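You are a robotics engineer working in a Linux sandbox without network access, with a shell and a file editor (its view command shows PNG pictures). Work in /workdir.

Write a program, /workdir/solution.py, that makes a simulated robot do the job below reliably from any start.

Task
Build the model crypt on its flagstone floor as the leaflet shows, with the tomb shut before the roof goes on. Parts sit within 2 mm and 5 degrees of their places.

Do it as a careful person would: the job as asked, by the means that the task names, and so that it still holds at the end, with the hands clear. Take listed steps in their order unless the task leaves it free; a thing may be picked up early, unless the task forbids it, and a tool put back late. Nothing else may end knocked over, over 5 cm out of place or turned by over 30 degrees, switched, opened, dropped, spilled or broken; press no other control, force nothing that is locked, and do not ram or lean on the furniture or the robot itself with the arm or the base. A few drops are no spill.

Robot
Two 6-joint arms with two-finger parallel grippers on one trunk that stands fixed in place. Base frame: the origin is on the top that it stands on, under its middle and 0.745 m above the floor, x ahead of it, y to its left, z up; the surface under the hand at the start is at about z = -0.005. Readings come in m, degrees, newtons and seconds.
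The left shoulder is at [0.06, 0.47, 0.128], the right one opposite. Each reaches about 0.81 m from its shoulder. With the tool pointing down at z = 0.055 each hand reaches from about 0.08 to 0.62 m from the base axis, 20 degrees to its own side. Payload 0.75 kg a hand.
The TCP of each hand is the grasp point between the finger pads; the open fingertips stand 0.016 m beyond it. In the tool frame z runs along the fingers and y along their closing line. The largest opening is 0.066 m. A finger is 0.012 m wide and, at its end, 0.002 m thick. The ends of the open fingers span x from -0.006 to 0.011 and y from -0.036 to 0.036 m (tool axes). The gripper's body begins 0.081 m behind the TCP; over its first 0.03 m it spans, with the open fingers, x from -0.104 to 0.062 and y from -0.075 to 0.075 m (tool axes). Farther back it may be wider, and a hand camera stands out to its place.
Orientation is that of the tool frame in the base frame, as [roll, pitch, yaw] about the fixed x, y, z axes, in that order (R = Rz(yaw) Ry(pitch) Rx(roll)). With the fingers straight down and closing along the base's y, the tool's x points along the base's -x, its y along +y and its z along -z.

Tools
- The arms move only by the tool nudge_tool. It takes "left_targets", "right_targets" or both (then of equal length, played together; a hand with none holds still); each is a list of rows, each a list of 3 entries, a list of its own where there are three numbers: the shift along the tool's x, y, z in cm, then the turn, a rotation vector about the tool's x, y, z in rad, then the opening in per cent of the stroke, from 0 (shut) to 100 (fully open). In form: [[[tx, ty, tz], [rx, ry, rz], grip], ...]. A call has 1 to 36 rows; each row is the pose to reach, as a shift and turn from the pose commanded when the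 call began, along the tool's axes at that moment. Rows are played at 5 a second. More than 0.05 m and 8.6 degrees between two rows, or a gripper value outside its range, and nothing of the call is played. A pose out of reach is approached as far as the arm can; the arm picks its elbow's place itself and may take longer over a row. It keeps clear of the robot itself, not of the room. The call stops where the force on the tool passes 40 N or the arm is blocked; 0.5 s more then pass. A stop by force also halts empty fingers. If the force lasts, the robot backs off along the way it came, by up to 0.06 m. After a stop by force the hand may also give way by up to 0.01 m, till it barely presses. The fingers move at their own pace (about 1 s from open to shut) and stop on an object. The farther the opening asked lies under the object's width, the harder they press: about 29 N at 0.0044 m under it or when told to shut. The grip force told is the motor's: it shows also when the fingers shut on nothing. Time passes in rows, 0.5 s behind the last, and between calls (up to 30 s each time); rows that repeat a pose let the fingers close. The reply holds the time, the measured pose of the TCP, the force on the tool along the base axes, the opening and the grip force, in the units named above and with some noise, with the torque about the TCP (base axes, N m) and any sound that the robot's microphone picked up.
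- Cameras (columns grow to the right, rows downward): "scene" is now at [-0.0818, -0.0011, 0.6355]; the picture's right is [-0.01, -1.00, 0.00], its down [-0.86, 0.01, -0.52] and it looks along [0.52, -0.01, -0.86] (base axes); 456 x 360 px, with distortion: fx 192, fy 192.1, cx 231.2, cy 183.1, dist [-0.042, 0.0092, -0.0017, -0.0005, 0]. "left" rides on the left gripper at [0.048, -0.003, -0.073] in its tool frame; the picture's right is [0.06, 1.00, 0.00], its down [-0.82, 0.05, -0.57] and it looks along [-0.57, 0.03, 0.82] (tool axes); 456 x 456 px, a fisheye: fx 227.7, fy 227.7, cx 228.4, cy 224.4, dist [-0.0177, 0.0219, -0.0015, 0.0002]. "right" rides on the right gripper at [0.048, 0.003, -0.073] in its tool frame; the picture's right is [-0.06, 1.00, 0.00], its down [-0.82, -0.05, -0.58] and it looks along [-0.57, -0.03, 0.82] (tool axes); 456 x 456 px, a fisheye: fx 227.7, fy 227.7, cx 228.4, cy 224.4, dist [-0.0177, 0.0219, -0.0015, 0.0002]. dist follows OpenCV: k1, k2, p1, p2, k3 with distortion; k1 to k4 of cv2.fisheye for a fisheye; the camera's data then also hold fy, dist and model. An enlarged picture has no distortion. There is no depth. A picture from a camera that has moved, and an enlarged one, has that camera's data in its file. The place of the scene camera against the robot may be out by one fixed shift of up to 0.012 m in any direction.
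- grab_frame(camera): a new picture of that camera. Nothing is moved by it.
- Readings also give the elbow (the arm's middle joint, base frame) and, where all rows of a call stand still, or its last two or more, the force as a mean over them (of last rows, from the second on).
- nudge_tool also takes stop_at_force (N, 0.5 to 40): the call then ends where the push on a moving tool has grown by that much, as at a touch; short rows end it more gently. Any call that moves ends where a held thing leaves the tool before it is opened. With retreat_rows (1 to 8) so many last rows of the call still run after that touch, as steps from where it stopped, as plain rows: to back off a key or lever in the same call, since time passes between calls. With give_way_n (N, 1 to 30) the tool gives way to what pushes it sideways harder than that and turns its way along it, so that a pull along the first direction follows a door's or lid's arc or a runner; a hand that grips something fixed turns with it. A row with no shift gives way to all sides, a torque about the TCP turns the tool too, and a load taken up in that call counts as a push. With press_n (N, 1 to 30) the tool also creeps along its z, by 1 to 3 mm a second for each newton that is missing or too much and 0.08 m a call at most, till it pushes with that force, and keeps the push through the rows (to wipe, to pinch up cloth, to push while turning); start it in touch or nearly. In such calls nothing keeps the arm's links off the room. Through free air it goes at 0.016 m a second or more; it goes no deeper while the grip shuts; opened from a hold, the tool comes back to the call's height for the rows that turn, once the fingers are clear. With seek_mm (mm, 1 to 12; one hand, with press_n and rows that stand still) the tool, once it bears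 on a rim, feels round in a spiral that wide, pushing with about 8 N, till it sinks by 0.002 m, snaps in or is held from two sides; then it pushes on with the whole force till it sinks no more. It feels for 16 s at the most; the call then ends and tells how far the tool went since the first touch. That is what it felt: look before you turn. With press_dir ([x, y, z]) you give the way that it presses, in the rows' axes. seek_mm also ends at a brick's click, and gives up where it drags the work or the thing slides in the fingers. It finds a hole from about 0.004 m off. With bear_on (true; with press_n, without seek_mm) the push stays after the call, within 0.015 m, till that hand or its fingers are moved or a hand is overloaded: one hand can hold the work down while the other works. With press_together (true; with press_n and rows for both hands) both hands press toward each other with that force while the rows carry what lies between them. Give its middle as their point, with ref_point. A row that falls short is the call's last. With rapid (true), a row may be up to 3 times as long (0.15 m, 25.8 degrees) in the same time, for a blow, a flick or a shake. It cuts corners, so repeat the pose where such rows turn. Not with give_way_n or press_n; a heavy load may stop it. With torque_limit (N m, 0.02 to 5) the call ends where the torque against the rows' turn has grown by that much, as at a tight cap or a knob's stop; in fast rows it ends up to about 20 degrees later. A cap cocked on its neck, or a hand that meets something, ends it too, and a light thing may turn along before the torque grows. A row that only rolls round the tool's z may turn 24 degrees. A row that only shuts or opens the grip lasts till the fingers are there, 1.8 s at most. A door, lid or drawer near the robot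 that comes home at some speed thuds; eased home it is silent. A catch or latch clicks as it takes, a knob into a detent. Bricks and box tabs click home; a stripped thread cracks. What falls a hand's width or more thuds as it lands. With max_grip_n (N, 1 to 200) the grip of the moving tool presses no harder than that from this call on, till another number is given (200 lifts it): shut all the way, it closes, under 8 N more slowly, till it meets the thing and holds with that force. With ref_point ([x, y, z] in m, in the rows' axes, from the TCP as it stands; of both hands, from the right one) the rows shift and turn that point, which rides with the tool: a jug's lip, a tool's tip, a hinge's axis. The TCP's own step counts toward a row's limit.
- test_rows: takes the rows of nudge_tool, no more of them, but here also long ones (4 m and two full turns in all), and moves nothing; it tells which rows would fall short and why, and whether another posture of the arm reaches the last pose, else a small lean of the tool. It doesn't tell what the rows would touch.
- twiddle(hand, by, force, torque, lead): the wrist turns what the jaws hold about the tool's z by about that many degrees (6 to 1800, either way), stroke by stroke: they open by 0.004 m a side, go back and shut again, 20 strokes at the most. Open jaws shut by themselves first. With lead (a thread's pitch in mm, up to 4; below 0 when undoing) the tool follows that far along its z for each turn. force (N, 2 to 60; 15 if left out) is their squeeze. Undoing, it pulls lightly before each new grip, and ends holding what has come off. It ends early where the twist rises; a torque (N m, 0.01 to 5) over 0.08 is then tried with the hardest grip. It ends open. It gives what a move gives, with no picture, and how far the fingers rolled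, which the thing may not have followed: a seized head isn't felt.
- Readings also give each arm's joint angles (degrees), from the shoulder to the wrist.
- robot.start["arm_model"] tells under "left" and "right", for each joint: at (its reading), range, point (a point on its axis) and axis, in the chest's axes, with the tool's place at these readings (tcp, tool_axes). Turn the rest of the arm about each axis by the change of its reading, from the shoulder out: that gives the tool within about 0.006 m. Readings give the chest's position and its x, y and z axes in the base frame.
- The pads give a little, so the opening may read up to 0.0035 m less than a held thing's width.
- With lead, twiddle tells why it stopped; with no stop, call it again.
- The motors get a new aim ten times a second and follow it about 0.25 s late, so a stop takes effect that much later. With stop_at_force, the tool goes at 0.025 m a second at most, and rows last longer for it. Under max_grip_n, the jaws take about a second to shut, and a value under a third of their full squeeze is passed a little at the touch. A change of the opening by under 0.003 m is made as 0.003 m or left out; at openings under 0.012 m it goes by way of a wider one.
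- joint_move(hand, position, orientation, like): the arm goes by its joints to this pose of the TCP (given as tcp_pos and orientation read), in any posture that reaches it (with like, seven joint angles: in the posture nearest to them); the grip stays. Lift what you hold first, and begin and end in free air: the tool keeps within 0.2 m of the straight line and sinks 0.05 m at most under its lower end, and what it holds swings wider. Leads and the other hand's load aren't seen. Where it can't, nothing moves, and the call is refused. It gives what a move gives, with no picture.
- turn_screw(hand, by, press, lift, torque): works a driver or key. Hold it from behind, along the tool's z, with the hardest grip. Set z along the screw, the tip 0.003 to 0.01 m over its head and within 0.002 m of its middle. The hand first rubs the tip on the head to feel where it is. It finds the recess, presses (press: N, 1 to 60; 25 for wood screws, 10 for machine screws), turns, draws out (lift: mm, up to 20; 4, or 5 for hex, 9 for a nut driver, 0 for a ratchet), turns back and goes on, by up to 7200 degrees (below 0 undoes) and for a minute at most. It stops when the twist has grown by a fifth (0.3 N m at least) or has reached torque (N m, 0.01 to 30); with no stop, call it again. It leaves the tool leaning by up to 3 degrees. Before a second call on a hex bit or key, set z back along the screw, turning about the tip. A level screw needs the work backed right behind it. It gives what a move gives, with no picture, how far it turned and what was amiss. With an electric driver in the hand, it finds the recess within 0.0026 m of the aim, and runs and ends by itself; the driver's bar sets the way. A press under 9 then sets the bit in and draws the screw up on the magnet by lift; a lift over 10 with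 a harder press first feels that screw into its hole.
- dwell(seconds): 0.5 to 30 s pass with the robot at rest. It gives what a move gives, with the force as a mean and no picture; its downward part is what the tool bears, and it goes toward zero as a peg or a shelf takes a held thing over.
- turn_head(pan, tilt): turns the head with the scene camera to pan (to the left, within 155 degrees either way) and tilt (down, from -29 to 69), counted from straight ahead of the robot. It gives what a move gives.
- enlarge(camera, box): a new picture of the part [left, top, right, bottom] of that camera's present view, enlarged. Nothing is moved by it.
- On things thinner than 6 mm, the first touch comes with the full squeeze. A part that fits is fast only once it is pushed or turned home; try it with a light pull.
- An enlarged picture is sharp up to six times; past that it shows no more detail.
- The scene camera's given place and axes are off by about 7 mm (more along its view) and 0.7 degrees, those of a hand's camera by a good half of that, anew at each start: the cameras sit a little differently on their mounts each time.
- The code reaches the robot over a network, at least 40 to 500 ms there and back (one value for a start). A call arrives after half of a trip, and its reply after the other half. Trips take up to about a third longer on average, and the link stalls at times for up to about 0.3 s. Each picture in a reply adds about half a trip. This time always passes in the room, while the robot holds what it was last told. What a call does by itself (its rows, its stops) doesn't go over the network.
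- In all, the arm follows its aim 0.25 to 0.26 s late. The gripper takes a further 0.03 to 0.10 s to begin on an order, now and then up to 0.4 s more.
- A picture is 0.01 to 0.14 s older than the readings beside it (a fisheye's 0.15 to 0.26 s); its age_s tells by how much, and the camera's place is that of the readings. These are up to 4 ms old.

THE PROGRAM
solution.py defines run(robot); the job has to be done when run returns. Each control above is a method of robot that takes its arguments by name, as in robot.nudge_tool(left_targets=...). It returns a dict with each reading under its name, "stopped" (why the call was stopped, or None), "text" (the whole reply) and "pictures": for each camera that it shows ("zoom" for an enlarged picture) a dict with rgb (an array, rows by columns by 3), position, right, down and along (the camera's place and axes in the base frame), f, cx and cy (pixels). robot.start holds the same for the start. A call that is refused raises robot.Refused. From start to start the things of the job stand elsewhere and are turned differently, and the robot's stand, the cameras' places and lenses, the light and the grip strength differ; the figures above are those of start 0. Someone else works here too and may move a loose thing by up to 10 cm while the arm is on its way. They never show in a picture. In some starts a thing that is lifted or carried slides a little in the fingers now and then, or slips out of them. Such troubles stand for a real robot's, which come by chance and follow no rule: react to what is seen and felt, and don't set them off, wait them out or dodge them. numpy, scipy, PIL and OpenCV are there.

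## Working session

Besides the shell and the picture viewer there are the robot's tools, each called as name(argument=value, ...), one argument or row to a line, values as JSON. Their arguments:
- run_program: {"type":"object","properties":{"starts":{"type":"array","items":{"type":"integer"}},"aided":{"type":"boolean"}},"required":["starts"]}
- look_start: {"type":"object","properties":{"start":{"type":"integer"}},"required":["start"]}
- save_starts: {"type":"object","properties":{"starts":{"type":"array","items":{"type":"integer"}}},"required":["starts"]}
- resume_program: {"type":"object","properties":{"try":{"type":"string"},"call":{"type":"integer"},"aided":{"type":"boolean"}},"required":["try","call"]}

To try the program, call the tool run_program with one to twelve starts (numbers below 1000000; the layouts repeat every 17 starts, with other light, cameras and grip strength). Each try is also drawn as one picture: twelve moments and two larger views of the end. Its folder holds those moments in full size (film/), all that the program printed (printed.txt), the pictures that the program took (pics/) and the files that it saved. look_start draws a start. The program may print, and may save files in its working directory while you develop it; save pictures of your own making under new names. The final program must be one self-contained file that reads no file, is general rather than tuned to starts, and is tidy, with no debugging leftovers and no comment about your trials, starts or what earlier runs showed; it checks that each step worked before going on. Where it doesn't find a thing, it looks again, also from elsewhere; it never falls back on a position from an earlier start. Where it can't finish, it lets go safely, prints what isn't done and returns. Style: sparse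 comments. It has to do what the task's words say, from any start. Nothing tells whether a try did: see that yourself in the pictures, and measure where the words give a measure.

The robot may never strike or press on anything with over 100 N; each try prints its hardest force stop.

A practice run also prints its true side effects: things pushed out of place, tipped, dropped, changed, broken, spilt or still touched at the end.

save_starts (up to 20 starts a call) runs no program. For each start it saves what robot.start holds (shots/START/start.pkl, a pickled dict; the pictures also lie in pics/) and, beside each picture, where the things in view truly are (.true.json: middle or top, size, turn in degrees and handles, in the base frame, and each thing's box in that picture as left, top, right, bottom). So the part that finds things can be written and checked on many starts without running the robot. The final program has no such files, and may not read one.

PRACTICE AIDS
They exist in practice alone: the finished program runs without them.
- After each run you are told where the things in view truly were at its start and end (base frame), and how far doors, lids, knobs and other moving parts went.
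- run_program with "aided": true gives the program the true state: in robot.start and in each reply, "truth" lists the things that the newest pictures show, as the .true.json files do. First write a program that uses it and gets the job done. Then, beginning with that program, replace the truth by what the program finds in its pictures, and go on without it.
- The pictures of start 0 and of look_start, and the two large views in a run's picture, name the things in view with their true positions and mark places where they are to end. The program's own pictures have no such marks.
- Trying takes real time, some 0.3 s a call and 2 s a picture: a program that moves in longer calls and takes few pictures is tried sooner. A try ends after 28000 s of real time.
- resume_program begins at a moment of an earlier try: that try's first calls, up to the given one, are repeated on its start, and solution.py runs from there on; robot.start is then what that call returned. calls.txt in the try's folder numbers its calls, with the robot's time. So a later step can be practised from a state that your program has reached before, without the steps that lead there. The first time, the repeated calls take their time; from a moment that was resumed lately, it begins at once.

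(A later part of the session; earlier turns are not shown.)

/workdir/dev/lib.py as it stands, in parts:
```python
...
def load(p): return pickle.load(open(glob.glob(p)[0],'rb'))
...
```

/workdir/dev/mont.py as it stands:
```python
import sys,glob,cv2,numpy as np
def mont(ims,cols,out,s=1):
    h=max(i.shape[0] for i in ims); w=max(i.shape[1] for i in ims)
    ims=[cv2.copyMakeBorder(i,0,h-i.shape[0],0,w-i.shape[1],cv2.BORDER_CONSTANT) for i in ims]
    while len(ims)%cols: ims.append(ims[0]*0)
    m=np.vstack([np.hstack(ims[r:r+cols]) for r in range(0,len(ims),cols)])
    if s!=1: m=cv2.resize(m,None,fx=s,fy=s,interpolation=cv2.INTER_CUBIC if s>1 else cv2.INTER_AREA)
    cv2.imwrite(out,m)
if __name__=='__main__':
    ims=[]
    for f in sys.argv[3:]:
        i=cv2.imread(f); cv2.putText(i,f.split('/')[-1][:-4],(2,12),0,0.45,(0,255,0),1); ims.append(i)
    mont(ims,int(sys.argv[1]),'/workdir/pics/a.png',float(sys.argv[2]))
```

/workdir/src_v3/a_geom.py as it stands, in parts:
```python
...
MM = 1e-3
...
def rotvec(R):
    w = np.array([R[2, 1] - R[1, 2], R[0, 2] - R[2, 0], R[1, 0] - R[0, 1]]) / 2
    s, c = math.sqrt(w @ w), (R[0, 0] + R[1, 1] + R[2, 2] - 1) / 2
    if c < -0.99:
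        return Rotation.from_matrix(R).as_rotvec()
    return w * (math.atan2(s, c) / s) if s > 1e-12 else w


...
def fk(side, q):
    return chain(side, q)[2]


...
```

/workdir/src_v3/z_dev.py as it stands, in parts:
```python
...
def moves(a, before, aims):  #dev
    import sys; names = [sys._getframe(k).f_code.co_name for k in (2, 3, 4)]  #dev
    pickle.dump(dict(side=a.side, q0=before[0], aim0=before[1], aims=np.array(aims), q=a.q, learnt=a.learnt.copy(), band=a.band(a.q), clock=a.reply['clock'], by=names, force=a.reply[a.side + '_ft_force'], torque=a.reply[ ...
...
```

```bash
cd /workdir && grep -n -i -E "lid|MISHAP|Looking|out of|INSPECT|LEG" runs/027_start123/printed.txt | cut -c1-170 | head -90; ls runs/027_start123 | head -20; cat dev/kv.py; cat dev/lg.sh; cat dev/sm.sh
```

```text
14:111 LEG left tomb to [-40.0 0.0 -4.0] 0.21 [9.8 10.0]
30:138 LEG left well to [40.0 0.0 -4.0] 0.31 [29.6 29.8]
47:175 LEG left lid to [-40.0 0.0 9.0] 0.95 [9.4 9.9]
48:184 identify lid 0.65 0.65 1.00 [0.1 0.6 0.1 -0.2 0.8 -0.1] k14
61:204 INSERTED lid 1
63:208   seated lid 0.57 0.57 1.00 [0.7 0.1 0.1] -0.44
64:208 LEG left pillar to [-80.0 40.0 0.0] 0.06 [9.9 10.2]
80:239 LEG left pillar to [80.0 40.0 0.0] 0.77 [39.9 49.5]
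109:285 LEG left pillar to [0.0 40.0 0.0] 1.51 [40.5 49.9]
130:326 LEG left pillar to [-80.0 -40.0 0.0] 1.68 [19.6 70.0]
151:362 LEG right pillar to [80.0 -40.0 0.0] 0.06 [0.3 0.2]
173:403 LEG right pillar to [0.0 -40.0 0.0] 1.29 [40.5 49.9]
194:434 LEG right window wall to [40.0 40.0 0.0] 0.86 [20.7 20.1]
227:480 LEG left plain wall to [-40.0 40.0 0.0] 0.92 [20.8 20.0]
261:536 LEG left window wall to [-80.0 0.0 0.0] 0.09 [0.4 0.5]
295:582 LEG right plain wall to [80.0 0.0 0.0] 0.30 [9.0 10.3]
333:629 LEG left barred wall to [-40.0 -40.0 0.0] 0.11 [1.2 0.1]
371:676 LEG right door wall to [40.0 -40.0 0.0] 0.21 [8.7 10.0]
375:693 MISHAP door wall [266.6 -221.4 135.5]
376:Looking again: mishap
389:716   seated lid 0.57 0.64 0.84 [0.9 0.0 1.4] -0.93
395:716 INSPECT [] k126
396:716 LEG right door wall to [40.0 -40.0 0.0] 0.56 [0.4 0.3]
449:782   seated lid 0.32 0.51 0.93 [4.4 3.2 7.0] -1.75
456:782 INSPECT ['lid'] k141
458:786   seated lid 0.34 0.51 0.83 [5.0 5.1 4.2] -3.34
459:786 INSPECT ['lid'] k142
461:796   seated lid 0.47 0.47 0.80 [2.7 1.3 0.7] -1.24
462:796 INSPECT ['lid'] k143
463:The lid is out of its place.
464:796 LEG left lid to [-40.0 0.0 9.0] 7.39 [0.3 0.2]
465:800 identify lid 0.29 0.38 1.00 [-4.5 2.3 5.6 0.7 15.5 -1.2] k144
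466:Looking again: no way is found to the lid
468:810 gone lid 0.36 0.60
469:810 survey k145 {'lid': 1} []
470:832 hunt [408.7 -8.9 20.0] k146 {'lid': 1} 0.49
471:844 hunt [480.0 0.0 4.0] k147 {'lid': 1} 0.49
472:850 hunt [310.0 0.0 4.0] k148 {'lid': 1} 0.49
473:856 hunt [480.0 190.0 4.0] k149 {'lid': 1} 0.49
474:861 hunt [310.0 190.0 4.0] k150 {'lid': 1} 0.49
475:871 hunt [480.0 -190.0 4.0] k151 {'lid': 1} 0.49
476:875 hunt [310.0 -190.0 4.0] k152 {'lid': 1} 0.49
477:886 hunt [140.0 190.0 4.0] k153 {'lid': 1} 0.49
478:893 hunt [480.0 380.0 4.0] k154 {'lid': 1} 0.49
479:899 hunt [310.0 380.0 4.0] k155 {'lid': 1} 0.49
480:911 hunt [140.0 -190.0 4.0] k156 {'lid': 1} 0.49
481:917 hunt [480.0 -380.0 4.0] k157 {'lid': 1} 0.49
482:923 hunt [310.0 -380.0 4.0] k158 {'lid': 1} 0.49
483:Looking again: no way is found to the lid
485:931 survey k159 {'lid': 1} []
486:954 hunt [408.7 -8.9 20.0] k160 {'lid': 1} 0.49
487:959 hunt [480.0 0.0 4.0] k161 {'lid': 1} 0.49
488:965 hunt [310.0 0.0 4.0] k162 {'lid': 1} 0.49
489:977 hunt [480.0 190.0 4.0] k163 {'lid': 1} 0.49
490:982 hunt [310.0 190.0 4.0] k164 {'lid': 1} 0.49
491:993 hunt [480.0 -190.0 4.0] k165 {'lid': 1} 0.49
492:997 hunt [310.0 -190.0 4.0] k166 {'lid': 1} 0.49
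493:1008 hunt [140.0 190.0 4.0] k167 {'lid': 1} 0.49
494:1015 hunt [480.0 380.0 4.0] k168 {'lid': 1} 0.49
495:1021 hunt [310.0 380.0 4.0] k169 {'lid': 1} 0.49
496:1033 hunt [140.0 -190.0 4.0] k170 {'lid': 1} 0.49
497:1040 hunt [480.0 -380.0 4.0] k171 {'lid': 1} 0.49
498:1046 hunt [310.0 -380.0 4.0] k172 {'lid': 1} 0.49
499:Looking again: no way is found to the lid
501:1053 survey k173 {'lid': 1} []
502:1076 hunt [408.7 -8.9 20.0] k174 {'lid': 1} 0.49
503:1081 hunt [480.0 0.0 4.0] k175 {'lid': 1} 0.49
504:1086 hunt [310.0 0.0 4.0] k176 {'lid': 1} 0.49
505:1098 hunt [480.0 190.0 4.0] k177 {'lid': 1} 0.49
506:1104 hunt [310.0 190.0 4.0] k178 {'lid': 1} 0.49
507:1113 hunt [480.0 -190.0 4.0] k179 {'lid': 1} 0.49
508:1117 hunt [310.0 -190.0 4.0] k180 {'lid': 1} 0.49
509:1128 hunt [140.0 190.0 4.0] k181 {'lid': 1} 0.49
510:1135 hunt [480.0 380.0 4.0] k182 {'lid': 1} 0.49
511:1140 hunt [310.0 380.0 4.0] k183 {'lid': 1} 0.49
512:1152 hunt [140.0 -190.0 4.0] k184 {'lid': 1} 0.49
513:1158 hunt [480.0 -380.0 4.0] k185 {'lid': 1} 0.49
514:1164 hunt [310.0 -380.0 4.0] k186 {'lid': 1} 0.49
515:Looking again: no way is found to the lid
517:1171 survey k187 {'lid': 1} []
530:1285 hunt [408.7 -8.9 20.0] k188 {'lid': 1} 0.49
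531:1290 hunt [480.0 0.0 4.0] k189 {'lid': 1} 0.49
532:1296 hunt [310.0 0.0 4.0] k190 {'lid': 1} 0.49
533:1302 hunt [480.0 190.0 4.0] k191 {'lid': 1} 0.49
534:1307 hunt [310.0 190.0 4.0] k192 {'lid': 1} 0.49
535:1317 hunt [480.0 -190.0 4.0] k193 {'lid': 1} 0.49
536:1322 hunt [310.0 -190.0 4.0] k194 {'lid': 1} 0.49
537:1332 hunt [140.0 190.0 4.0] k195 {'lid': 1} 0.49
538:1339 hunt [480.0 380.0 4.0] k196 {'lid': 1} 0.49
539:1345 hunt [310.0 380.0 4.0] k197 {'lid': 1} 0.49
calls.txt
cp00111.0.pkl
cp00138.2.pkl
cp00174.9.pkl
cp00208.3.pkl
cp00239.0.pkl
cp00285.0.pkl
cp00326.1.pkl
cp00362.1.pkl
cp00403.1.pkl
cp00434.5.pkl
cp00480.3.pkl
cp00536.2.pkl
cp00581.6.pkl
cp00629.3.pkl
cp00675.6.pkl
cp00716.0.pkl
cp00775.0.pkl
cp00795.7.pkl
cp00800.5.pkl
from lib import *
KINDS={k.name:k for k in PARTS+(FLOOR,LEAFLET,PILLAR_RACK,WALL_RACK)}
def shape_of(n): return WALL_SHAPES[n] if n in WALL_SHAPES else KINDS[n].shape
def kload(run,k):
    d=pickle.load(open(glob.glob(f'/workdir/runs/{run}/k{k:03d}.pkl')[0],'rb')); d['v']=mkview(d['view']); return d
def kdraw(d,s=2,lines=True):
    v=d['v']; items=[(shape_of(n),d['T'] if sub and d['T'] is not None else T) for n,T,sub,pl in d['things'] if n!='leaflet']
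    cover=[(sh,T,-0.5*MM) for sh,T in items]
    if d['tool'] is not None: cover.append((finger_shape(d['width']),d['tool'],-.2*MM)); items.append(cover[-1][:2])
    return draw(v,items if lines else [],s,cover)
def subject(d): return [t for t in d['things'] if t[2]][0]
def kcover(d):
    return [(shape_of(n),T,-1.5*MM if n in KINDS and KINDS[n].hollows else 0) for n,T,sub,pl in d['things'] if not sub]+[(finger_shape(d['width']),d['tool'],.7*MM)]
def kcrop(d,size=480,T=None,shape=None):
    v=d['v']; sh=shape or shape_of(subject(d)[0]); T=d['T'] if T is None else T
    uv=v.project(apply(T,sh.vertices)); s=size/(np.ptp(uv,axis=0).max()+40)
    im=draw(v,[(sh,T)],s,[(a,b,-.3*MM) for a,b,c in kcover(d)],crop=size)
    return np.pad(im,((0,size-im.shape[0]),(0,size-im.shape[1]),(0,0)))
if __name__=='__main__':
    run=sys.argv[1]; s=float(sys.argv[2]); cols=int(sys.argv[3])
    show([kdraw(kload(run,abs(int(k))),s,int(k)>0) for k in sys.argv[4:]],cols)
#!/bin/bash
# lg.sh run from to
awk -v a=$2 -v b=$3 '$1+0>=a && $1+0<=b' /workdir/runs/$1/printed.txt | grep -v neighbour | cut -c1-${4:-120}
#!/bin/bash
# sm.sh runprefix : summary of anything unusual
for d in /workdir/runs/$1*; do echo "== $(basename $d)"; grep 'MISHAP\|LEG.*None\|INSERTED.* [2-9]$\|INSERTED.* 1[0-9]$\|Looking\|INSPECT \[.[a-z]\|survey\|hunt\|tight\|gone\|out of\|slipped\|Error\|Not done\|is built' $d/printed.txt | cut -c1-150; done
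```

```bash
cd /workdir && sed -n 375,466p runs/027_start123/printed.txt | cut -c1-150; cd dev; rm -f ../pics/a.png; python3 kv.py 027_start123 1.3 3 -126 -141 -142 -143 -144 144
```

```text
693 MISHAP door wall [266.6 -221.4 135.5]
Looking again: mishap
The door wall slipped out.
701 recheck floor 0.55 [0.1 -0.7 -0.0 0.1 -0.2 0.0]
701 survey k125 {} []
716   crypt 0.48 0.55 700 [-0.4 0.4 -0.1 -0.1 -0.2 -0.0]
716   seated plain wall 0.40 0.40 0.75 [0.2 0.2 0.4] -0.13
716   seated window wall 0.66 0.66 0.48 [0.3 0.0 1.6] 0.11
716   seated plain wall 0.35 0.35 0.86 [0.1 0.0 0.4] 0.01
716   seated window wall 0.33 0.33 0.75 [0.7 0.3 0.4] -0.29
716   seated barred wall 0.43 0.43 0.79 [0.3 0.1 0.5] -0.04
716   seated well 0.67 0.67 0.88 [0.4 0.3 0.0] 0.28
716   seated pillar 0.48 0.48 0.74 [0.0 0.0 0.4] 0.01
716   seated tomb 0.00 0.00 0.00 [0.0 0.0 0.0] 0.00
716   seated lid 0.57 0.64 0.84 [0.9 0.0 1.4] -0.93
716   seated pillar 0.41 0.41 0.39 [0.2 0.2 0.2] -0.25
716   seated pillar 0.52 0.52 0.67 [0.3 0.0 0.7] 0.03
716   seated pillar 0.53 0.53 0.97 [0.4 0.1 0.6] -0.12
716   seated pillar 0.50 0.50 0.83 [0.4 0.4 2.0] -0.44
716   seated pillar 0.49 0.49 0.68 [0.4 0.2 0.4] -0.19
716 INSPECT [] k126
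716 LEG right door wall to [40.0 -40.0 0.0] 0.56 [0.4 0.3]
726 identify door wall 0.56 0.55 0.96 [0.5 -0.6 -1.1 0.1 0.4 0.1] k127
729   down 0 0.51 [0.1 0.9 -0.2 0.6 -0.3 0.3] [-0.2 0.9 0.2 0.2 -0.1 0.3]
732   grip 9.00 [0.5 0.1 0.4 0.2 -0.4 0.0]
742   crypt 0.54 0.58 700 [-0.3 -0.5 -0.6 -0.0 0.3 0.0]
742   side head 0.58 0.55 [0.4 0.3 0.5 0.2 -0.2 -0.0]
742   hold 0.51 [50.9 51.1 51.2] 0.94 [0.2 0.2 -2.0 0.1 0.4 0.1] k128 k129
742   seated pillar 0.56 0.56 0.06 [0.3 0.1 0.5] -0.09
742   seated pillar 0.64 0.64 0.89 [0.3 0.0 0.9] 0.02
748   hover 3 [-0.8 0.4 -0.7] [-0.1 -0.1 2.2 -0.0 0.0 -0.1]
749   crypt 0.54 0.56 700 [0.2 -0.1 0.0 -0.0 0.0 0.0]
749   side head 0.58 0.53 [0.1 0.2 0.9 0.1 -0.3 -0.1]
749   hold 0.50 [50.4 49.8 50.4] 0.93 [-0.1 -0.9 -0.2 1.2 -0.1 0.0] k130 k131
749   seat 56.79 56.53 [-1.5 0.3 56.5 0.5 1.1 -0.2]
751   crypt 0.53 0.55 700 [-0.1 0.3 -0.2 0.1 0.1 0.0]
751   side head 0.58 0.53 [0.3 -0.1 1.1 0.1 -0.3 -0.1]
751   hold 0.47 [47.5 47.6 47.6] 0.95 [0.1 1.2 0.3 -1.4 0.2 0.2] k132 k133
751   seated pillar 0.57 0.57 0.08 [0.3 0.0 0.5] -0.05
751   seated pillar 0.62 0.62 0.90 [0.2 0.0 0.1] 0.04
754   hover 1 [0.7 -0.2 1.3] [-0.3 -0.0 1.5 -0.0 0.0 -0.1]
755   crypt 0.55 0.55 700 [0.1 -0.3 0.3 -0.1 -0.2 -0.0]
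755   side head 0.24 0.54 [0.2 0.3 0.7 0.3 -0.1 0.0]
755   hold 0.49 [49.1 47.4 48.4] 0.94 [-0.1 -1.0 -0.1 1.2 -0.1 0.1] k134 k135
755   seat 49.49 49.34 [0.4 -1.0 49.3 0.3 1.4 -0.2]
758   lower 41.33 [0.3 -0.7 41.6 -0.2 -0.1 -0.1]
759   lower 33.62 [-0.9 0.4 33.0 0.1 0.1 -0.1]
760   lower 24.96 [-0.4 0.5 25.7 0.1 0.1 -0.1]
762   lower 19.49 [-0.2 1.0 19.8 0.1 0.1 -0.1]
762   crypt 0.58 0.51 700 [-0.0 0.2 0.2 0.1 0.1 -0.0]
762   side head 0.35 0.53 [0.1 0.0 0.8 0.2 -0.2 0.0]
762   hold 0.44 [43.8 43.2 43.1] 0.83 [0.5 -0.2 -0.2 0.1 0.4 -0.6] k136 k137
762   seat 19.95 19.70 [-0.6 0.6 19.7 0.4 0.1 0.6]
764   lower 11.66 [0.4 0.3 11.9 0.0 0.0 0.1]
765   lower 3.89 [0.2 0.2 4.4 0.0 0.0 0.1]
767   lower -3.62 [0.7 0.2 0.3 0.0 -0.1 0.1]
768   lower -5.00 [0.8 0.3 0.3 0.3 -0.2 -0.3]
768   crypt 0.61 0.54 700 [0.0 0.2 -0.4 -0.0 0.2 -0.0]
768   side head 0.32 0.55 [0.1 -0.1 1.0 0.2 -0.3 0.1]
768   hold 0.42 [42.5 42.1 42.4] 0.70 [-0.6 0.7 0.6 -0.7 -0.3 0.2] k138 k139
768   seat -0.26 -0.37 [0.3 -0.0 -0.4 -0.2 -1.0 -0.4]
770   lower -3.50 [0.9 0.1 -0.2 0.2 -0.5 -0.1]
770 INSERTED door wall 2
775   crypt 0.54 0.52 700 [0.1 0.1 -0.1 -0.1 -0.0 -0.0]
775   seated door wall 0.55 0.55 0.93 [0.7 0.2 0.2] -0.21
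782   crypt 0.44 0.50 700 [-0.3 0.0 -0.2 0.1 -0.1 0.0]
782   seated plain wall 0.40 0.40 0.81 [0.4 0.0 0.9] 0.07
782   seated window wall 0.32 0.32 0.82 [0.0 0.0 1.1] -0.07
782   seated plain wall 0.33 0.33 0.74 [0.7 0.1 0.5] -0.06
782   seated window wall 0.39 0.39 0.76 [0.3 0.2 0.8] 0.32
782   seated barred wall 0.56 0.56 0.20 [0.3 0.1 0.9] -0.08
782   seated well 0.58 0.58 0.91 [0.4 0.0 0.1] -0.04
782   seated pillar 0.50 0.50 0.69 [0.2 0.0 0.5] -0.01
782   seated tomb 0.00 0.00 0.00 [0.0 0.0 0.0] 0.00
782   seated lid 0.32 0.51 0.93 [4.4 3.2 7.0] -1.75
782   seated pillar 0.52 0.52 0.69 [0.1 0.0 2.1] -0.03
782   seated pillar 0.37 0.37 0.43 [0.2 0.2 0.3] 0.25
782   seated pillar 0.52 0.52 0.08 [0.3 0.1 0.4] 0.13
782   seated pillar 0.48 0.48 0.95 [0.1 0.0 0.1] 0.03
782   seated pillar 0.58 0.58 0.62 [0.3 0.0 1.0] 0.03
782   seated door wall 0.54 0.54 0.51 [0.3 0.1 0.6] 0.23
782 INSPECT ['lid'] k141
786   crypt 0.47 0.52 700 [-0.3 0.1 0.3 0.1 0.1 0.1]
786   seated lid 0.34 0.51 0.83 [5.0 5.1 4.2] -3.34
786 INSPECT ['lid'] k142
796   crypt 0.46 0.55 700 [0.6 0.1 0.6 -0.2 -0.1 -0.1]
796   seated lid 0.47 0.47 0.80 [2.7 1.3 0.7] -1.24
796 INSPECT ['lid'] k143
The lid is out of its place.
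796 LEG left lid to [-40.0 0.0 9.0] 7.39 [0.3 0.2]
800 identify lid 0.29 0.38 1.00 [-4.5 2.3 5.6 0.7 15.5 -1.2] k144
Looking again: no way is found to the lid
```

View /workdir/pics/a.png

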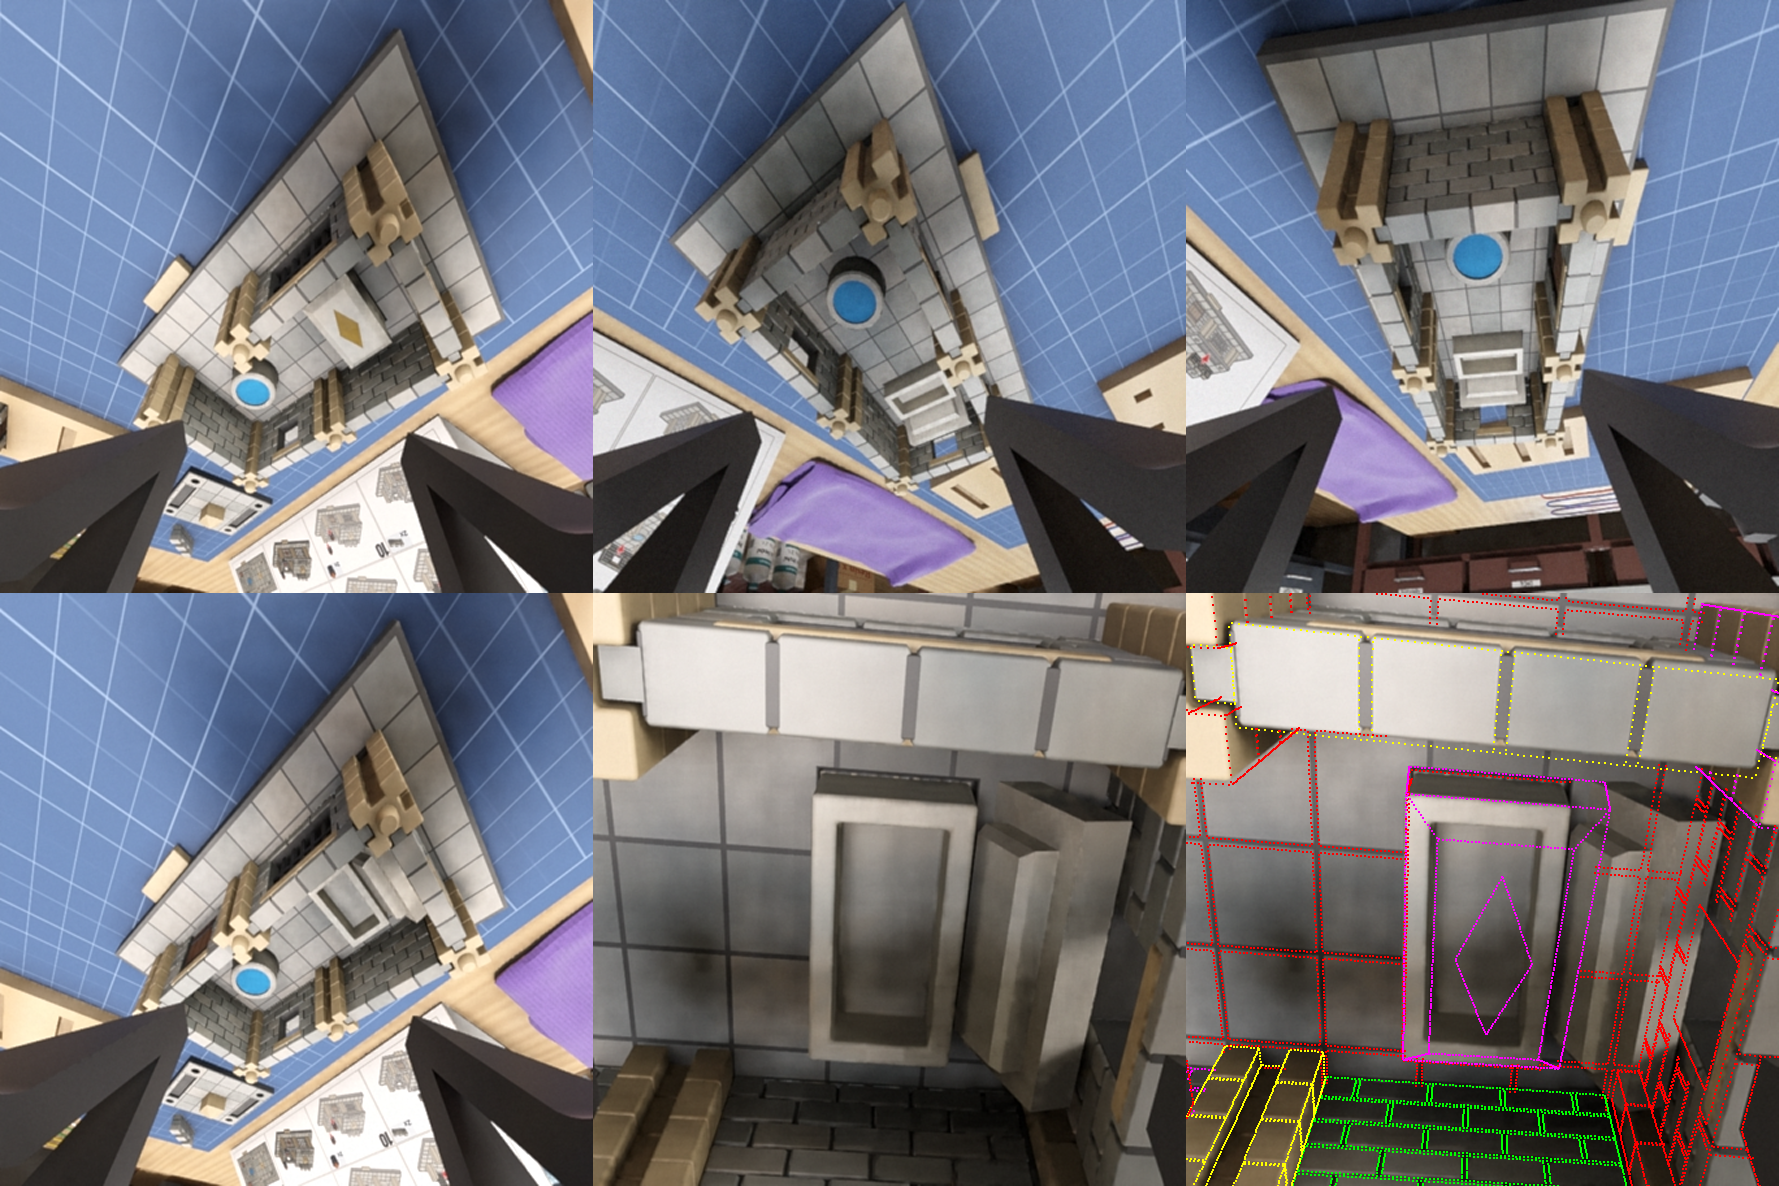

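```bash
cd /workdir/dev; rm -f ../pics/a.png; python3 kv.py 027_start123 1.0 4 -128 -129 -130 -131 -132 -133 -134 -135 -136 -137 -138 -139
```

```text
(no output)
```

View /workdir/pics/a.png

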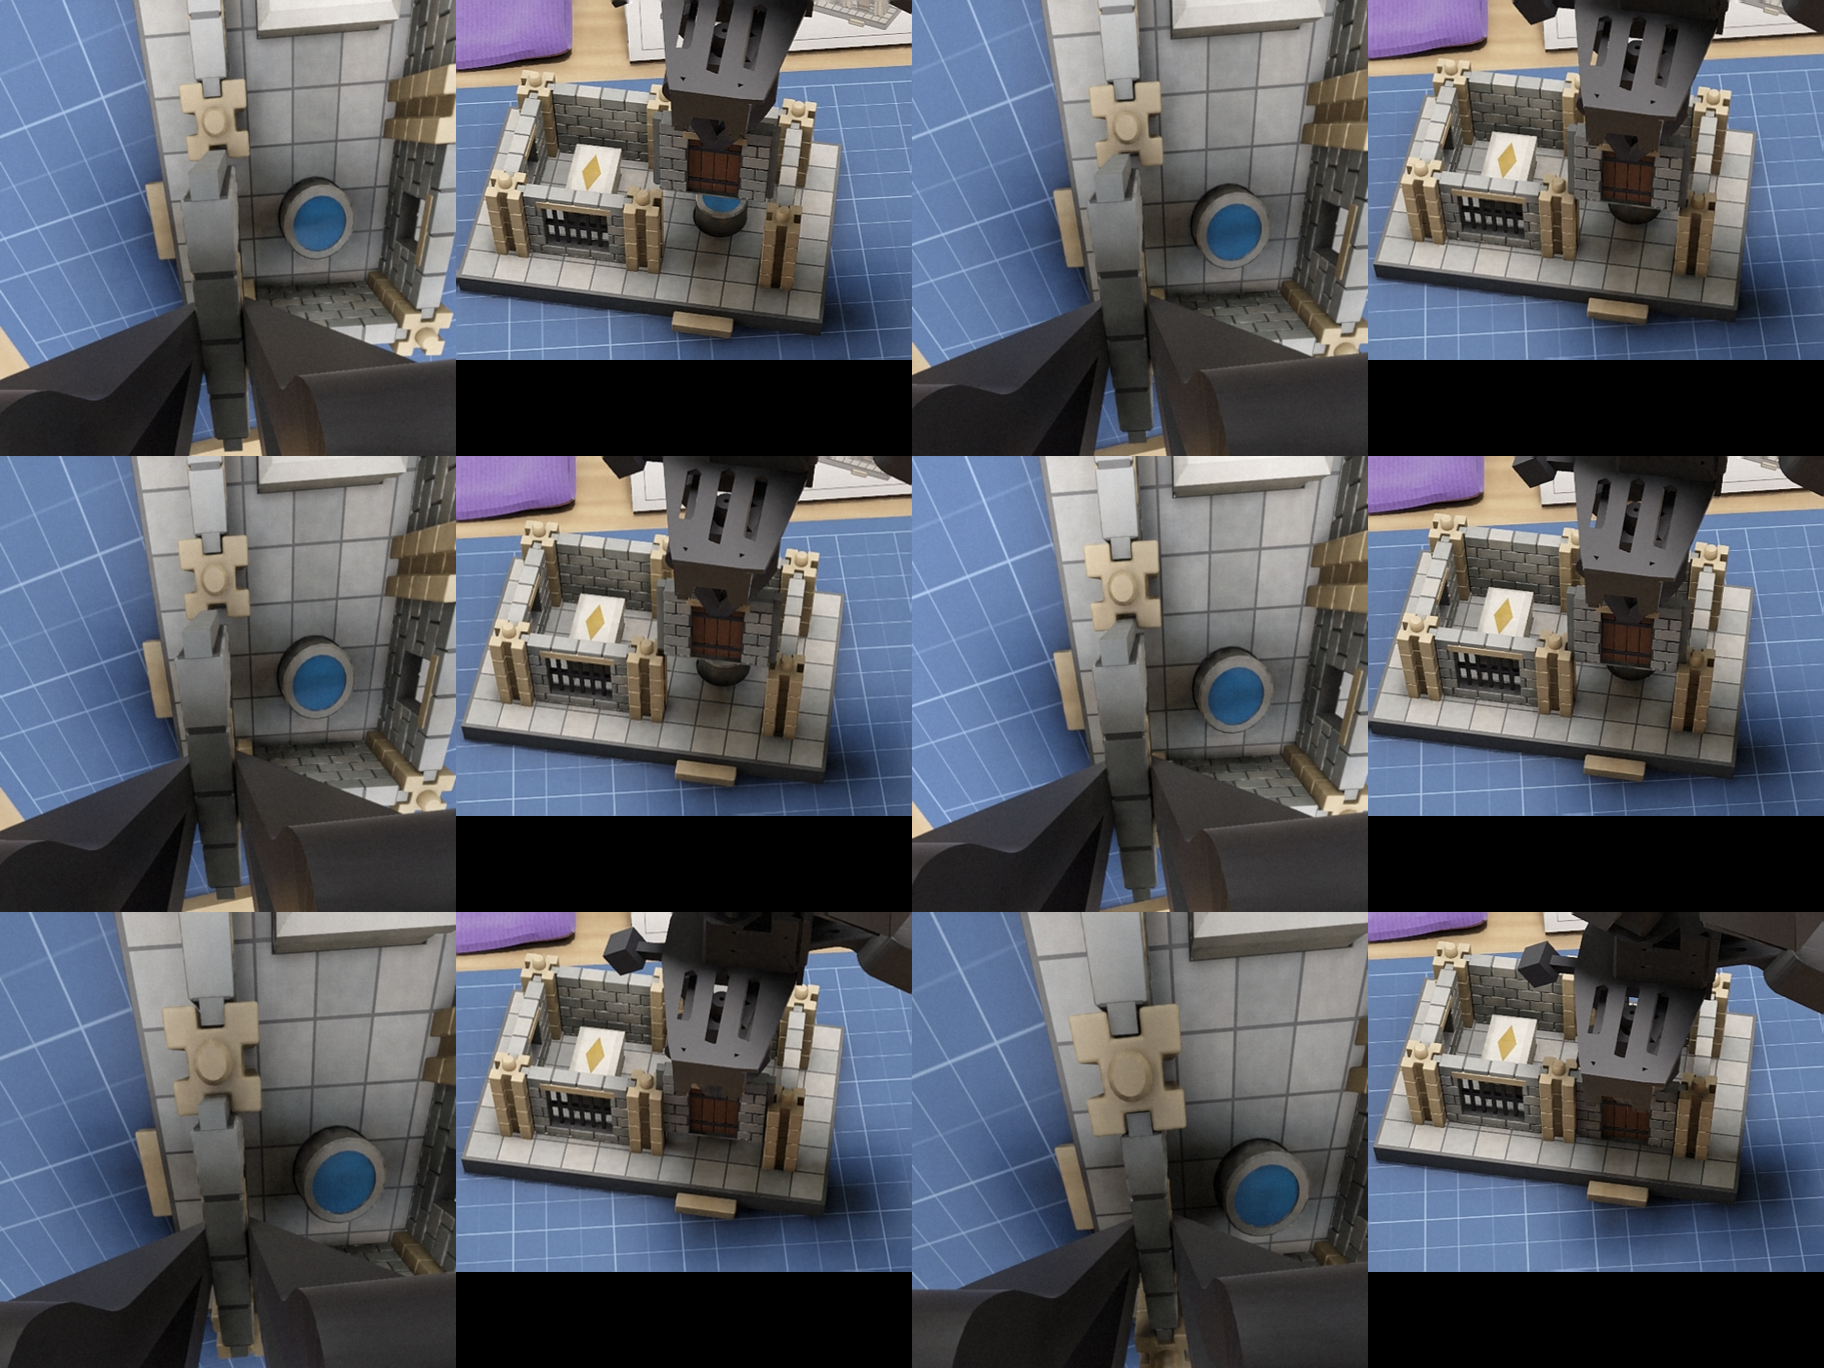

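```bash
cd /workdir/dev; rm -f ../pics/a.png; python3 kv.py 027_start123 1.5 2 -140 -141; awk '{t=$2+0} 1' ../runs/027_start123/calls.txt | grep -E " (76[6-9]|77[0-9]|78[0-3])\.[0-9]+" | cut -c1-260 | head -40; head -3 ../runs/027_start123/calls.txt | cut -c1-200
```

```text
482 766.7 s nudge_tool
483 767.9 s nudge_tool
484 768.1 s enlarge
485 768.6 s enlarge
486 770.2 s nudge_tool
487 771.2 s nudge_tool
488 772.7 s nudge_tool
489 775.0 s nudge_tool
490 775.2 s enlarge
491 782.4 s nudge_tool
492 782.6 s enlarge
1 1.2 s turn_head
2 2.4 s dwell
3 2.6 s grab_frame
```

View /workdir/pics/a.png

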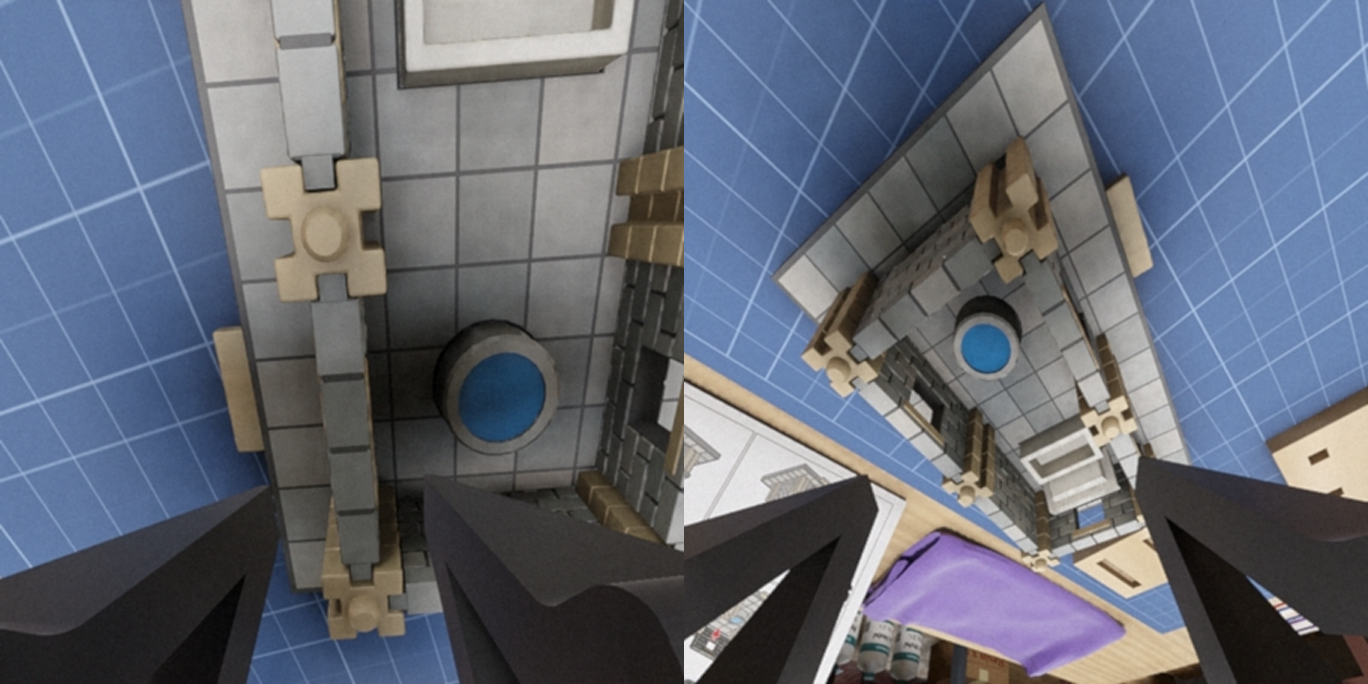

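```bash
cd /workdir/dev; cat mv.py | head -30; python3 - <<'E'
from lib import *
f=open('/workdir/runs/027_start123/moves.pkl','rb')
M=[]
while True:
    try: M.append(pickle.load(f))
    except EOFError: break
for m in M:
    if 760<m['clock']<783:
        T=fk(m['side'],m['q']); A=fk(m['side'],m['aims'][-1])
        print(m['clock'],m['by'],len(m['aims']),T[:3,3]/MM,(A[:3,3]-T[:3,3])/MM,m['force'],m['torque'])
E
ls ../runs/027_start123 | grep -v -E '^(k|cp)[0-9]'
```

```text
from lib import *
def mload(run):
    f=open(glob.glob(f'/workdir/runs/{run}/moves.pkl')[0],'rb'); out=[]
    while True:
        try: out.append(pickle.load(f))
        except EOFError: return out
if __name__=='__main__':
    np.set_printoptions(precision=0)
    for m in mload(sys.argv[1]):
        if float(sys.argv[2])<=m['clock']<=float(sys.argv[3]):
            print('%.1f'%m['clock'],m['side'][0],m['by'][1],len(m['aims']),m['aims'][-1]/DEG,'dq',(m['q']-m['aims'][-1])/DEG,'at',fk(m['side'],m['q'])[:3,3]/MM,'F',np.array(m['force']))
760.2 ['follow', 'lower', 'seat'] 3 [368.4  -37.69  98.5 ] [ 1.41 -0.46  5.01] [0.6, 0.9, 3.0] [-0.03, 0.08, -0.06]
761.5 ['follow', 'lower', 'seat'] 3 [368.6  -37.21  92.6 ] [-0.57  0.41  5.44] [0.3, 1.3, 3.1] [-0.07, 0.04, 0.0]
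764.1 ['follow', 'lower', 'seat'] 3 [369.3 -37.8  84.8] [-1.85  1.64  5.52] [0.7, 1.1, 2.7] [-0.02, 0.08, 0.08]
765.4 ['follow', 'lower', 'seat'] 3 [369.21 -37.9   77.29] [-1.81  1.87  5.27] [1.2, 1.8, 2.2] [-0.04, 0.08, 0.01]
766.7 ['follow', 'lower', 'seat'] 3 [369.7 -37.9  73.2] [-2.1   1.83  1.85] [3.8, 3.7, 11.0] [-0.1, 0.17, 0.03]
767.9 ['follow', 'lower', 'seat'] 2 [369.8  -37.8   73.09] [-2.98  2.83  4.72] [5.0, 4.7, 8.4] [-0.18, 0.08, 0.18]
770.2 ['follow', 'lower', 'seat'] 2 [370.11 -37.51  73.2 ] [3.63 2.25 8.27] [-5.9, -6.9, 1.7] [-0.06, -0.11, -0.06]
771.2 ['follow', 'release', 'carry_out'] 1 [370.01 -37.4   73.1 ] [ 2.39  2.59 15.01] [0.3, 0.3, -0.7] [-0.04, 0.02, -0.01]
772.7 ['grip', 'release', 'carry_out'] 3 [370.02 -37.39  73.1 ] [ 2.38  2.57 15.  ] [-1.5, -1.1, -1.2] [-0.03, -0.04, 0.0]
775.0 ['follow', 'travel', 'rise'] 8 [370.32 -36.58 118.7 ] [ 1.51  1.81 24.95] [-0.1, 0.3, -3.8] [0.08, -0.01, -0.07]
782.4 ['follow', 'travel', 'move'] 30 [385.58 -55.42 163.7 ] [ 2.9  -2.81 18.53] [6.5, 8.2, 1.4] [-0.05, 0.1, -0.06]
calls.txt
film
film.png
moves.pkl
pics
printed.txt
solution.py
```

```bash
cd /workdir/dev; cat > exp9.py <<'E'
import pickle
def run(robot):
    f=open('/workdir/runs/027_start123/moves.pkl','rb'); M=[]
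    while True:
        try: M.append(pickle.load(f))
        except EOFError: break
    def tell(tag):
        r=robot.grab_frame(camera='scene')
        print(tag,r.get('clock'),[t for t in r.get('truth',[]) if 'lid' in str(t.get('name'))])
    for m in M:
        if 769<m['clock']<776:
            steps=[inv(fk(m['side'],m['aim0']))@fk(m['side'],a) for a in m['aims']]
            grip=0 if m['clock']<772 else 100*26/66
            r=robot.nudge_tool(**{m['side']+'_targets':[[(S[:3,3]*100).tolist(),rotvec(S[:3,:3]).tolist(),grip] for S in steps]})
            print(r['text'][:700])
            tell(m['clock'])
    print(' '*2000)
E
cat ../src/a_geom.py exp9.py > ../solution.py
```

```text
(no output)
```

resume_program(
  try="027_start123",
  call=485,
  aided=true,
)

```text
start 123: the program ran to its end; ended at 776 s after 8 calls; force stops 0; side effects: none; picture: runs/028_start123/film.png
truly, at the start (base frame, m): crypt floor middle [0.407, 0.009, 0.007], turned -99.0 degrees; crypt pillar middle [0.179, 0.167, 0.025], turned -97.0 degrees; crypt pillar middle [0.144, 0.237, 0.0], turned -112.0 degrees; crypt pillar middle [0.225, -0.026, 0.034], turned -155.0 degrees; crypt pillar middle [0.152, 0.104, 0.0], turned 64.0 degrees; crypt pillar middle [0.246, 0.001, 0.009], turned 62.0 degrees; crypt pillar middle [0.214, 0.091, 0.009], turned -14.0 degrees; plain wall middle [0.47, 0.22, 0.032], turned -86.0 degrees; window wall middle [0.368, -0.217, 0.032], turned -86.0 degrees; window wall middle [0.42, 0.217, 0.032], turned -86.0 degrees; plain wall middle [0.318, -0.22, 0.032], turned -86.0 degrees; barred wall middle [0.37, 0.214, 0.032], turned -86.0 degrees; door wall middle [0.268, -0.224, 0.032], turned -86.0 degrees; stone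 tomb middle [0.322, 0.371, 0.009], turned -3.0 degrees; tomb lid middle [0.417, 0.325, 0.009], turned -19.0 degrees; stone well middle [0.046, 0.26, 0.001], turned -21.0 degrees
truly, at the end (base frame, m): crypt floor middle [0.407, 0.009, 0.007], turned -99.0 degrees; crypt pillar middle [0.463, 0.081, 0.042], turned -9.0 degrees; crypt pillar middle [0.451, 0.002, 0.042], turned 81.0 degrees; crypt pillar middle [0.36, -0.065, 0.042], turned -99.0 degrees; crypt pillar middle [0.439, -0.077, 0.042], turned 169.0 degrees; crypt pillar middle [0.372, 0.014, 0.042], turned -8.0 degrees; crypt pillar middle [0.384, 0.094, 0.042], turned 81.0 degrees; plain wall middle [0.457, 0.041, 0.042], turned 81.0 degrees; window wall middle [0.445, -0.037, 0.042], turned 81.0 degrees; window wall middle [0.424, 0.088, 0.042], turned -9.0 degrees; plain wall middle [0.399, -0.071, 0.042], turned 172.0 degrees; barred wall middle [0.378, 0.054, 0.042], turned -99.0 degrees; door wall middle [0.366, -0.025, 0.042], turned 81.0 degrees; stone tomb middle [0.418, 0.047, 0.021], turned 81.0 degrees; tomb lid middle [0.421, 0.072, 0.03], turned -99.0 degrees; stone well middle [0.406, -0.032, 0.022], turned 156.0 degrees
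ion: [-176.2, 0.4, 82.2]
right_ft_force: [0.0, -0.8, -4.1]
right_torque: [0.11, 0.0, -0.08]
right_gripper_width: 0.0259
right_gripper_force: 0.2
right_joint angles: [53.2, 40.7, 0.0, 49.1, 3.2, 92.3, 151.0]
right_elbow: [0.204, -0.277, 0.3169]
right joints allow a turn about the tool's z of: [20.0, -320.0]
chest position: [0.0002, 0.0001, 0.1
775.0 None [{'name': 'tomb lid', 'centre': [0.421, 0.072, 0.03], 'size': [0.028, 0.048, 0.019], 'yaw': -99.0, 'tilt': 111, 'foot_top_z': [0.013, 0.046]}]
```

```bash
cd /workdir; cat src/*.py > solution.py; grep -v -E "^left|^right_(o|j|e)|chest|head|allow" runs/028_start123/printed.txt | cut -c1-200; cat runs/028_start123/calls.txt | tail -9
```

```text
clock: 769.8
right_tcp_pos: [0.3701, -0.0375, 0.0731]
right_ft_force: [-5.0, -7.2, 1.1]
right_torque: [-0.06, -0.11, -0.05]
right_gripper_width: 0.009
right_gripper_force: 29.4
770.2 None [{'name': 'tomb lid', 'centre': [0.421, 0.072, 0.03], 'size': [0.028, 0.048, 0.019], 'yaw': -99.0, 'tilt': 111, 'foot_top_z': [0.013, 0.046]}]
clock: 771.0
right_tcp_pos: [0.3699, -0.0375, 0.0731]
right_ft_force: [1.2, 2.1, 1.1]
right_torque: [-0.12, -0.01, -0.01]
right_gripper_width: 0.009
right_gripper_force: 29.3
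771.2 None [{'name': 'tomb lid', 'centre': [0.421, 0.072, 0.03], 'size': [0.028, 0.048, 0.019], 'yaw': -99.0, 'tilt': 111, 'foot_top_z': [0.013, 0.046]}]
clock: 772.9
right_tcp_pos: [0.3699, -0.0374, 0.0731]
right_ft_force: [-0.9, -1.3, -0.4]
right_mean force: [-0.52, -0.27, -0.32]
right_torque: [-0.02, -0.05, 0.01]
right_gripper_width: 0.0259
right_gripper_force: 0.0
772.7 None [{'name': 'tomb lid', 'centre': [0.421, 0.072, 0.03], 'size': [0.028, 0.048, 0.019], 'yaw': -99.0, 'tilt': 111, 'foot_top_z': [0.013, 0.046]}]
clock: 775.5
right_tcp_pos: [0.3702, -0.0364, 0.118]
right_ft_force: [0.0, -0.8, -4.1]
right_torque: [0.11, 0.0, -0.08]
right_gripper_width: 0.0259
right_gripper_force: 0.2
775.0 None [{'name': 'tomb lid', 'centre': [0.421, 0.072, 0.03], 'size': [0.028, 0.048, 0.019], 'yaw': -99.0, 'tilt': 111, 'foot_top_z': [0.013, 0.046]}]
                                                                                                                                                                                                        
485 768.6 s enlarge
486 769.8 s nudge_tool
487 770.0 s grab_frame
488 771.0 s nudge_tool
489 771.3 s grab_frame
490 772.9 s nudge_tool
491 773.1 s grab_frame
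492 775.5 s nudge_tool
493 775.7 s grab_frame
```

```bash
cd /workdir/dev; cat > exp9.py <<'E'
def run(robot):
    print('start',[t for t in robot.start.get('truth',[]) if 'lid' in str(t.get('name'))])
    def tell(tag):
        r=robot.grab_frame(camera='scene')
        print(tag,[(t['centre'],t.get('tilt')) for t in r.get('truth',[]) if 'lid' in str(t.get('name'))])
    for k in range(5): tell(k)
    robot.dwell(seconds=5); tell('dwell')
E
cat ../src/a_geom.py exp9.py > ../solution.py
```

```text
(no output)
```

resume_program(
  try="027_start123",
  call=485,
  aided=true,
)

```text
start 123: the program ran to its end; ended at 776 s after 7 calls; force stops 0; side effects: crypt wall5 is still touched; picture: runs/029_start123/film.png
truly, at the start (base frame, m): crypt floor middle [0.407, 0.009, 0.007], turned -99.0 degrees; crypt pillar middle [0.179, 0.167, 0.025], turned -97.0 degrees; crypt pillar middle [0.144, 0.237, 0.0], turned -112.0 degrees; crypt pillar middle [0.225, -0.026, 0.034], turned -155.0 degrees; crypt pillar middle [0.152, 0.104, 0.0], turned 64.0 degrees; crypt pillar middle [0.246, 0.001, 0.009], turned 62.0 degrees; crypt pillar middle [0.214, 0.091, 0.009], turned -14.0 degrees; plain wall middle [0.47, 0.22, 0.032], turned -86.0 degrees; window wall middle [0.368, -0.217, 0.032], turned -86.0 degrees; window wall middle [0.42, 0.217, 0.032], turned -86.0 degrees; plain wall middle [0.318, -0.22, 0.032], turned -86.0 degrees; barred wall middle [0.37, 0.214, 0.032], turned -86.0 degrees; door wall middle [0.268, -0.224, 0.032], turned -86.0 degrees; stone tomb middle [0.322, 0.371, 0.009], turned -3.0 degrees; tomb lid middle [0.417, 0.325, 0.009], turned -19.0 degrees; stone well middle [0.046, 0.26, 0.001], turned -21.0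 degrees
truly, at the end (base frame, m): crypt floor middle [0.407, 0.009, 0.007], turned -99.0 degrees; crypt pillar middle [0.464, 0.081, 0.042], turned -9.0 degrees; crypt pillar middle [0.451, 0.002, 0.042], turned 81.0 degrees; crypt pillar middle [0.36, -0.065, 0.042], turned -99.0 degrees; crypt pillar middle [0.439, -0.077, 0.042], turned 169.0 degrees; crypt pillar middle [0.372, 0.014, 0.042], turned -7.0 degrees; crypt pillar middle [0.384, 0.094, 0.042], turned 81.0 degrees; plain wall middle [0.457, 0.041, 0.042], turned 81.0 degrees; window wall middle [0.445, -0.037, 0.042], turned 81.0 degrees; window wall middle [0.424, 0.088, 0.042], turned -9.0 degrees; plain wall middle [0.399, -0.071, 0.042], turned 172.0 degrees; barred wall middle [0.378, 0.054, 0.042], turned -99.0 degrees; door wall middle [0.366, -0.025, 0.042], turned 81.0 degrees; stone tomb middle [0.418, 0.047, 0.021], turned 81.0 degrees; tomb lid middle [0.422, 0.072, 0.03], turned -99.0 degrees; stone well middle [0.406, -0.032, 0.022], turned 156.0 degrees
start [{'name': 'tomb lid', 'centre': [0.417, 0.047, 0.035], 'size': [0.028, 0.048, 0.019], 'yaw': 81.0, 'tilt': 0, 'foot_top_z': [0.025, 0.044]}]
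0 [([0.416, 0.062, 0.045], 50)]
1 [([0.421, 0.072, 0.03], 111)]
2 [([0.421, 0.072, 0.03], 111)]
3 [([0.421, 0.072, 0.03], 111)]
4 [([0.421, 0.072, 0.03], 111)]
dwell [([0.422, 0.072, 0.03], 111)]
```

```bash
cd /workdir/dev; cat > exp9.py <<'E'
def run(robot):
    def tell(tag,r):
        print(tag,[(t['name'][-8:],t['foot_top_z'],t.get('tilt')) for t in r.get('truth',[])])
    tell('start',robot.start)
    for k in range(2): tell(k,robot.grab_frame(camera='scene'))
    for k in range(3):
        r=robot.dwell(seconds=.5); print(r['right_tcp_pos'],r['right_ft_force'],r['right_gripper_width'],r['right_gripper_force'],[l for l in r['text'].split('\n') if 'sound' in l or 'heard' in l])
    print(' '*2000)
E
cat ../src/a_geom.py exp9.py > ../solution.py
```

```text
(no output)
```

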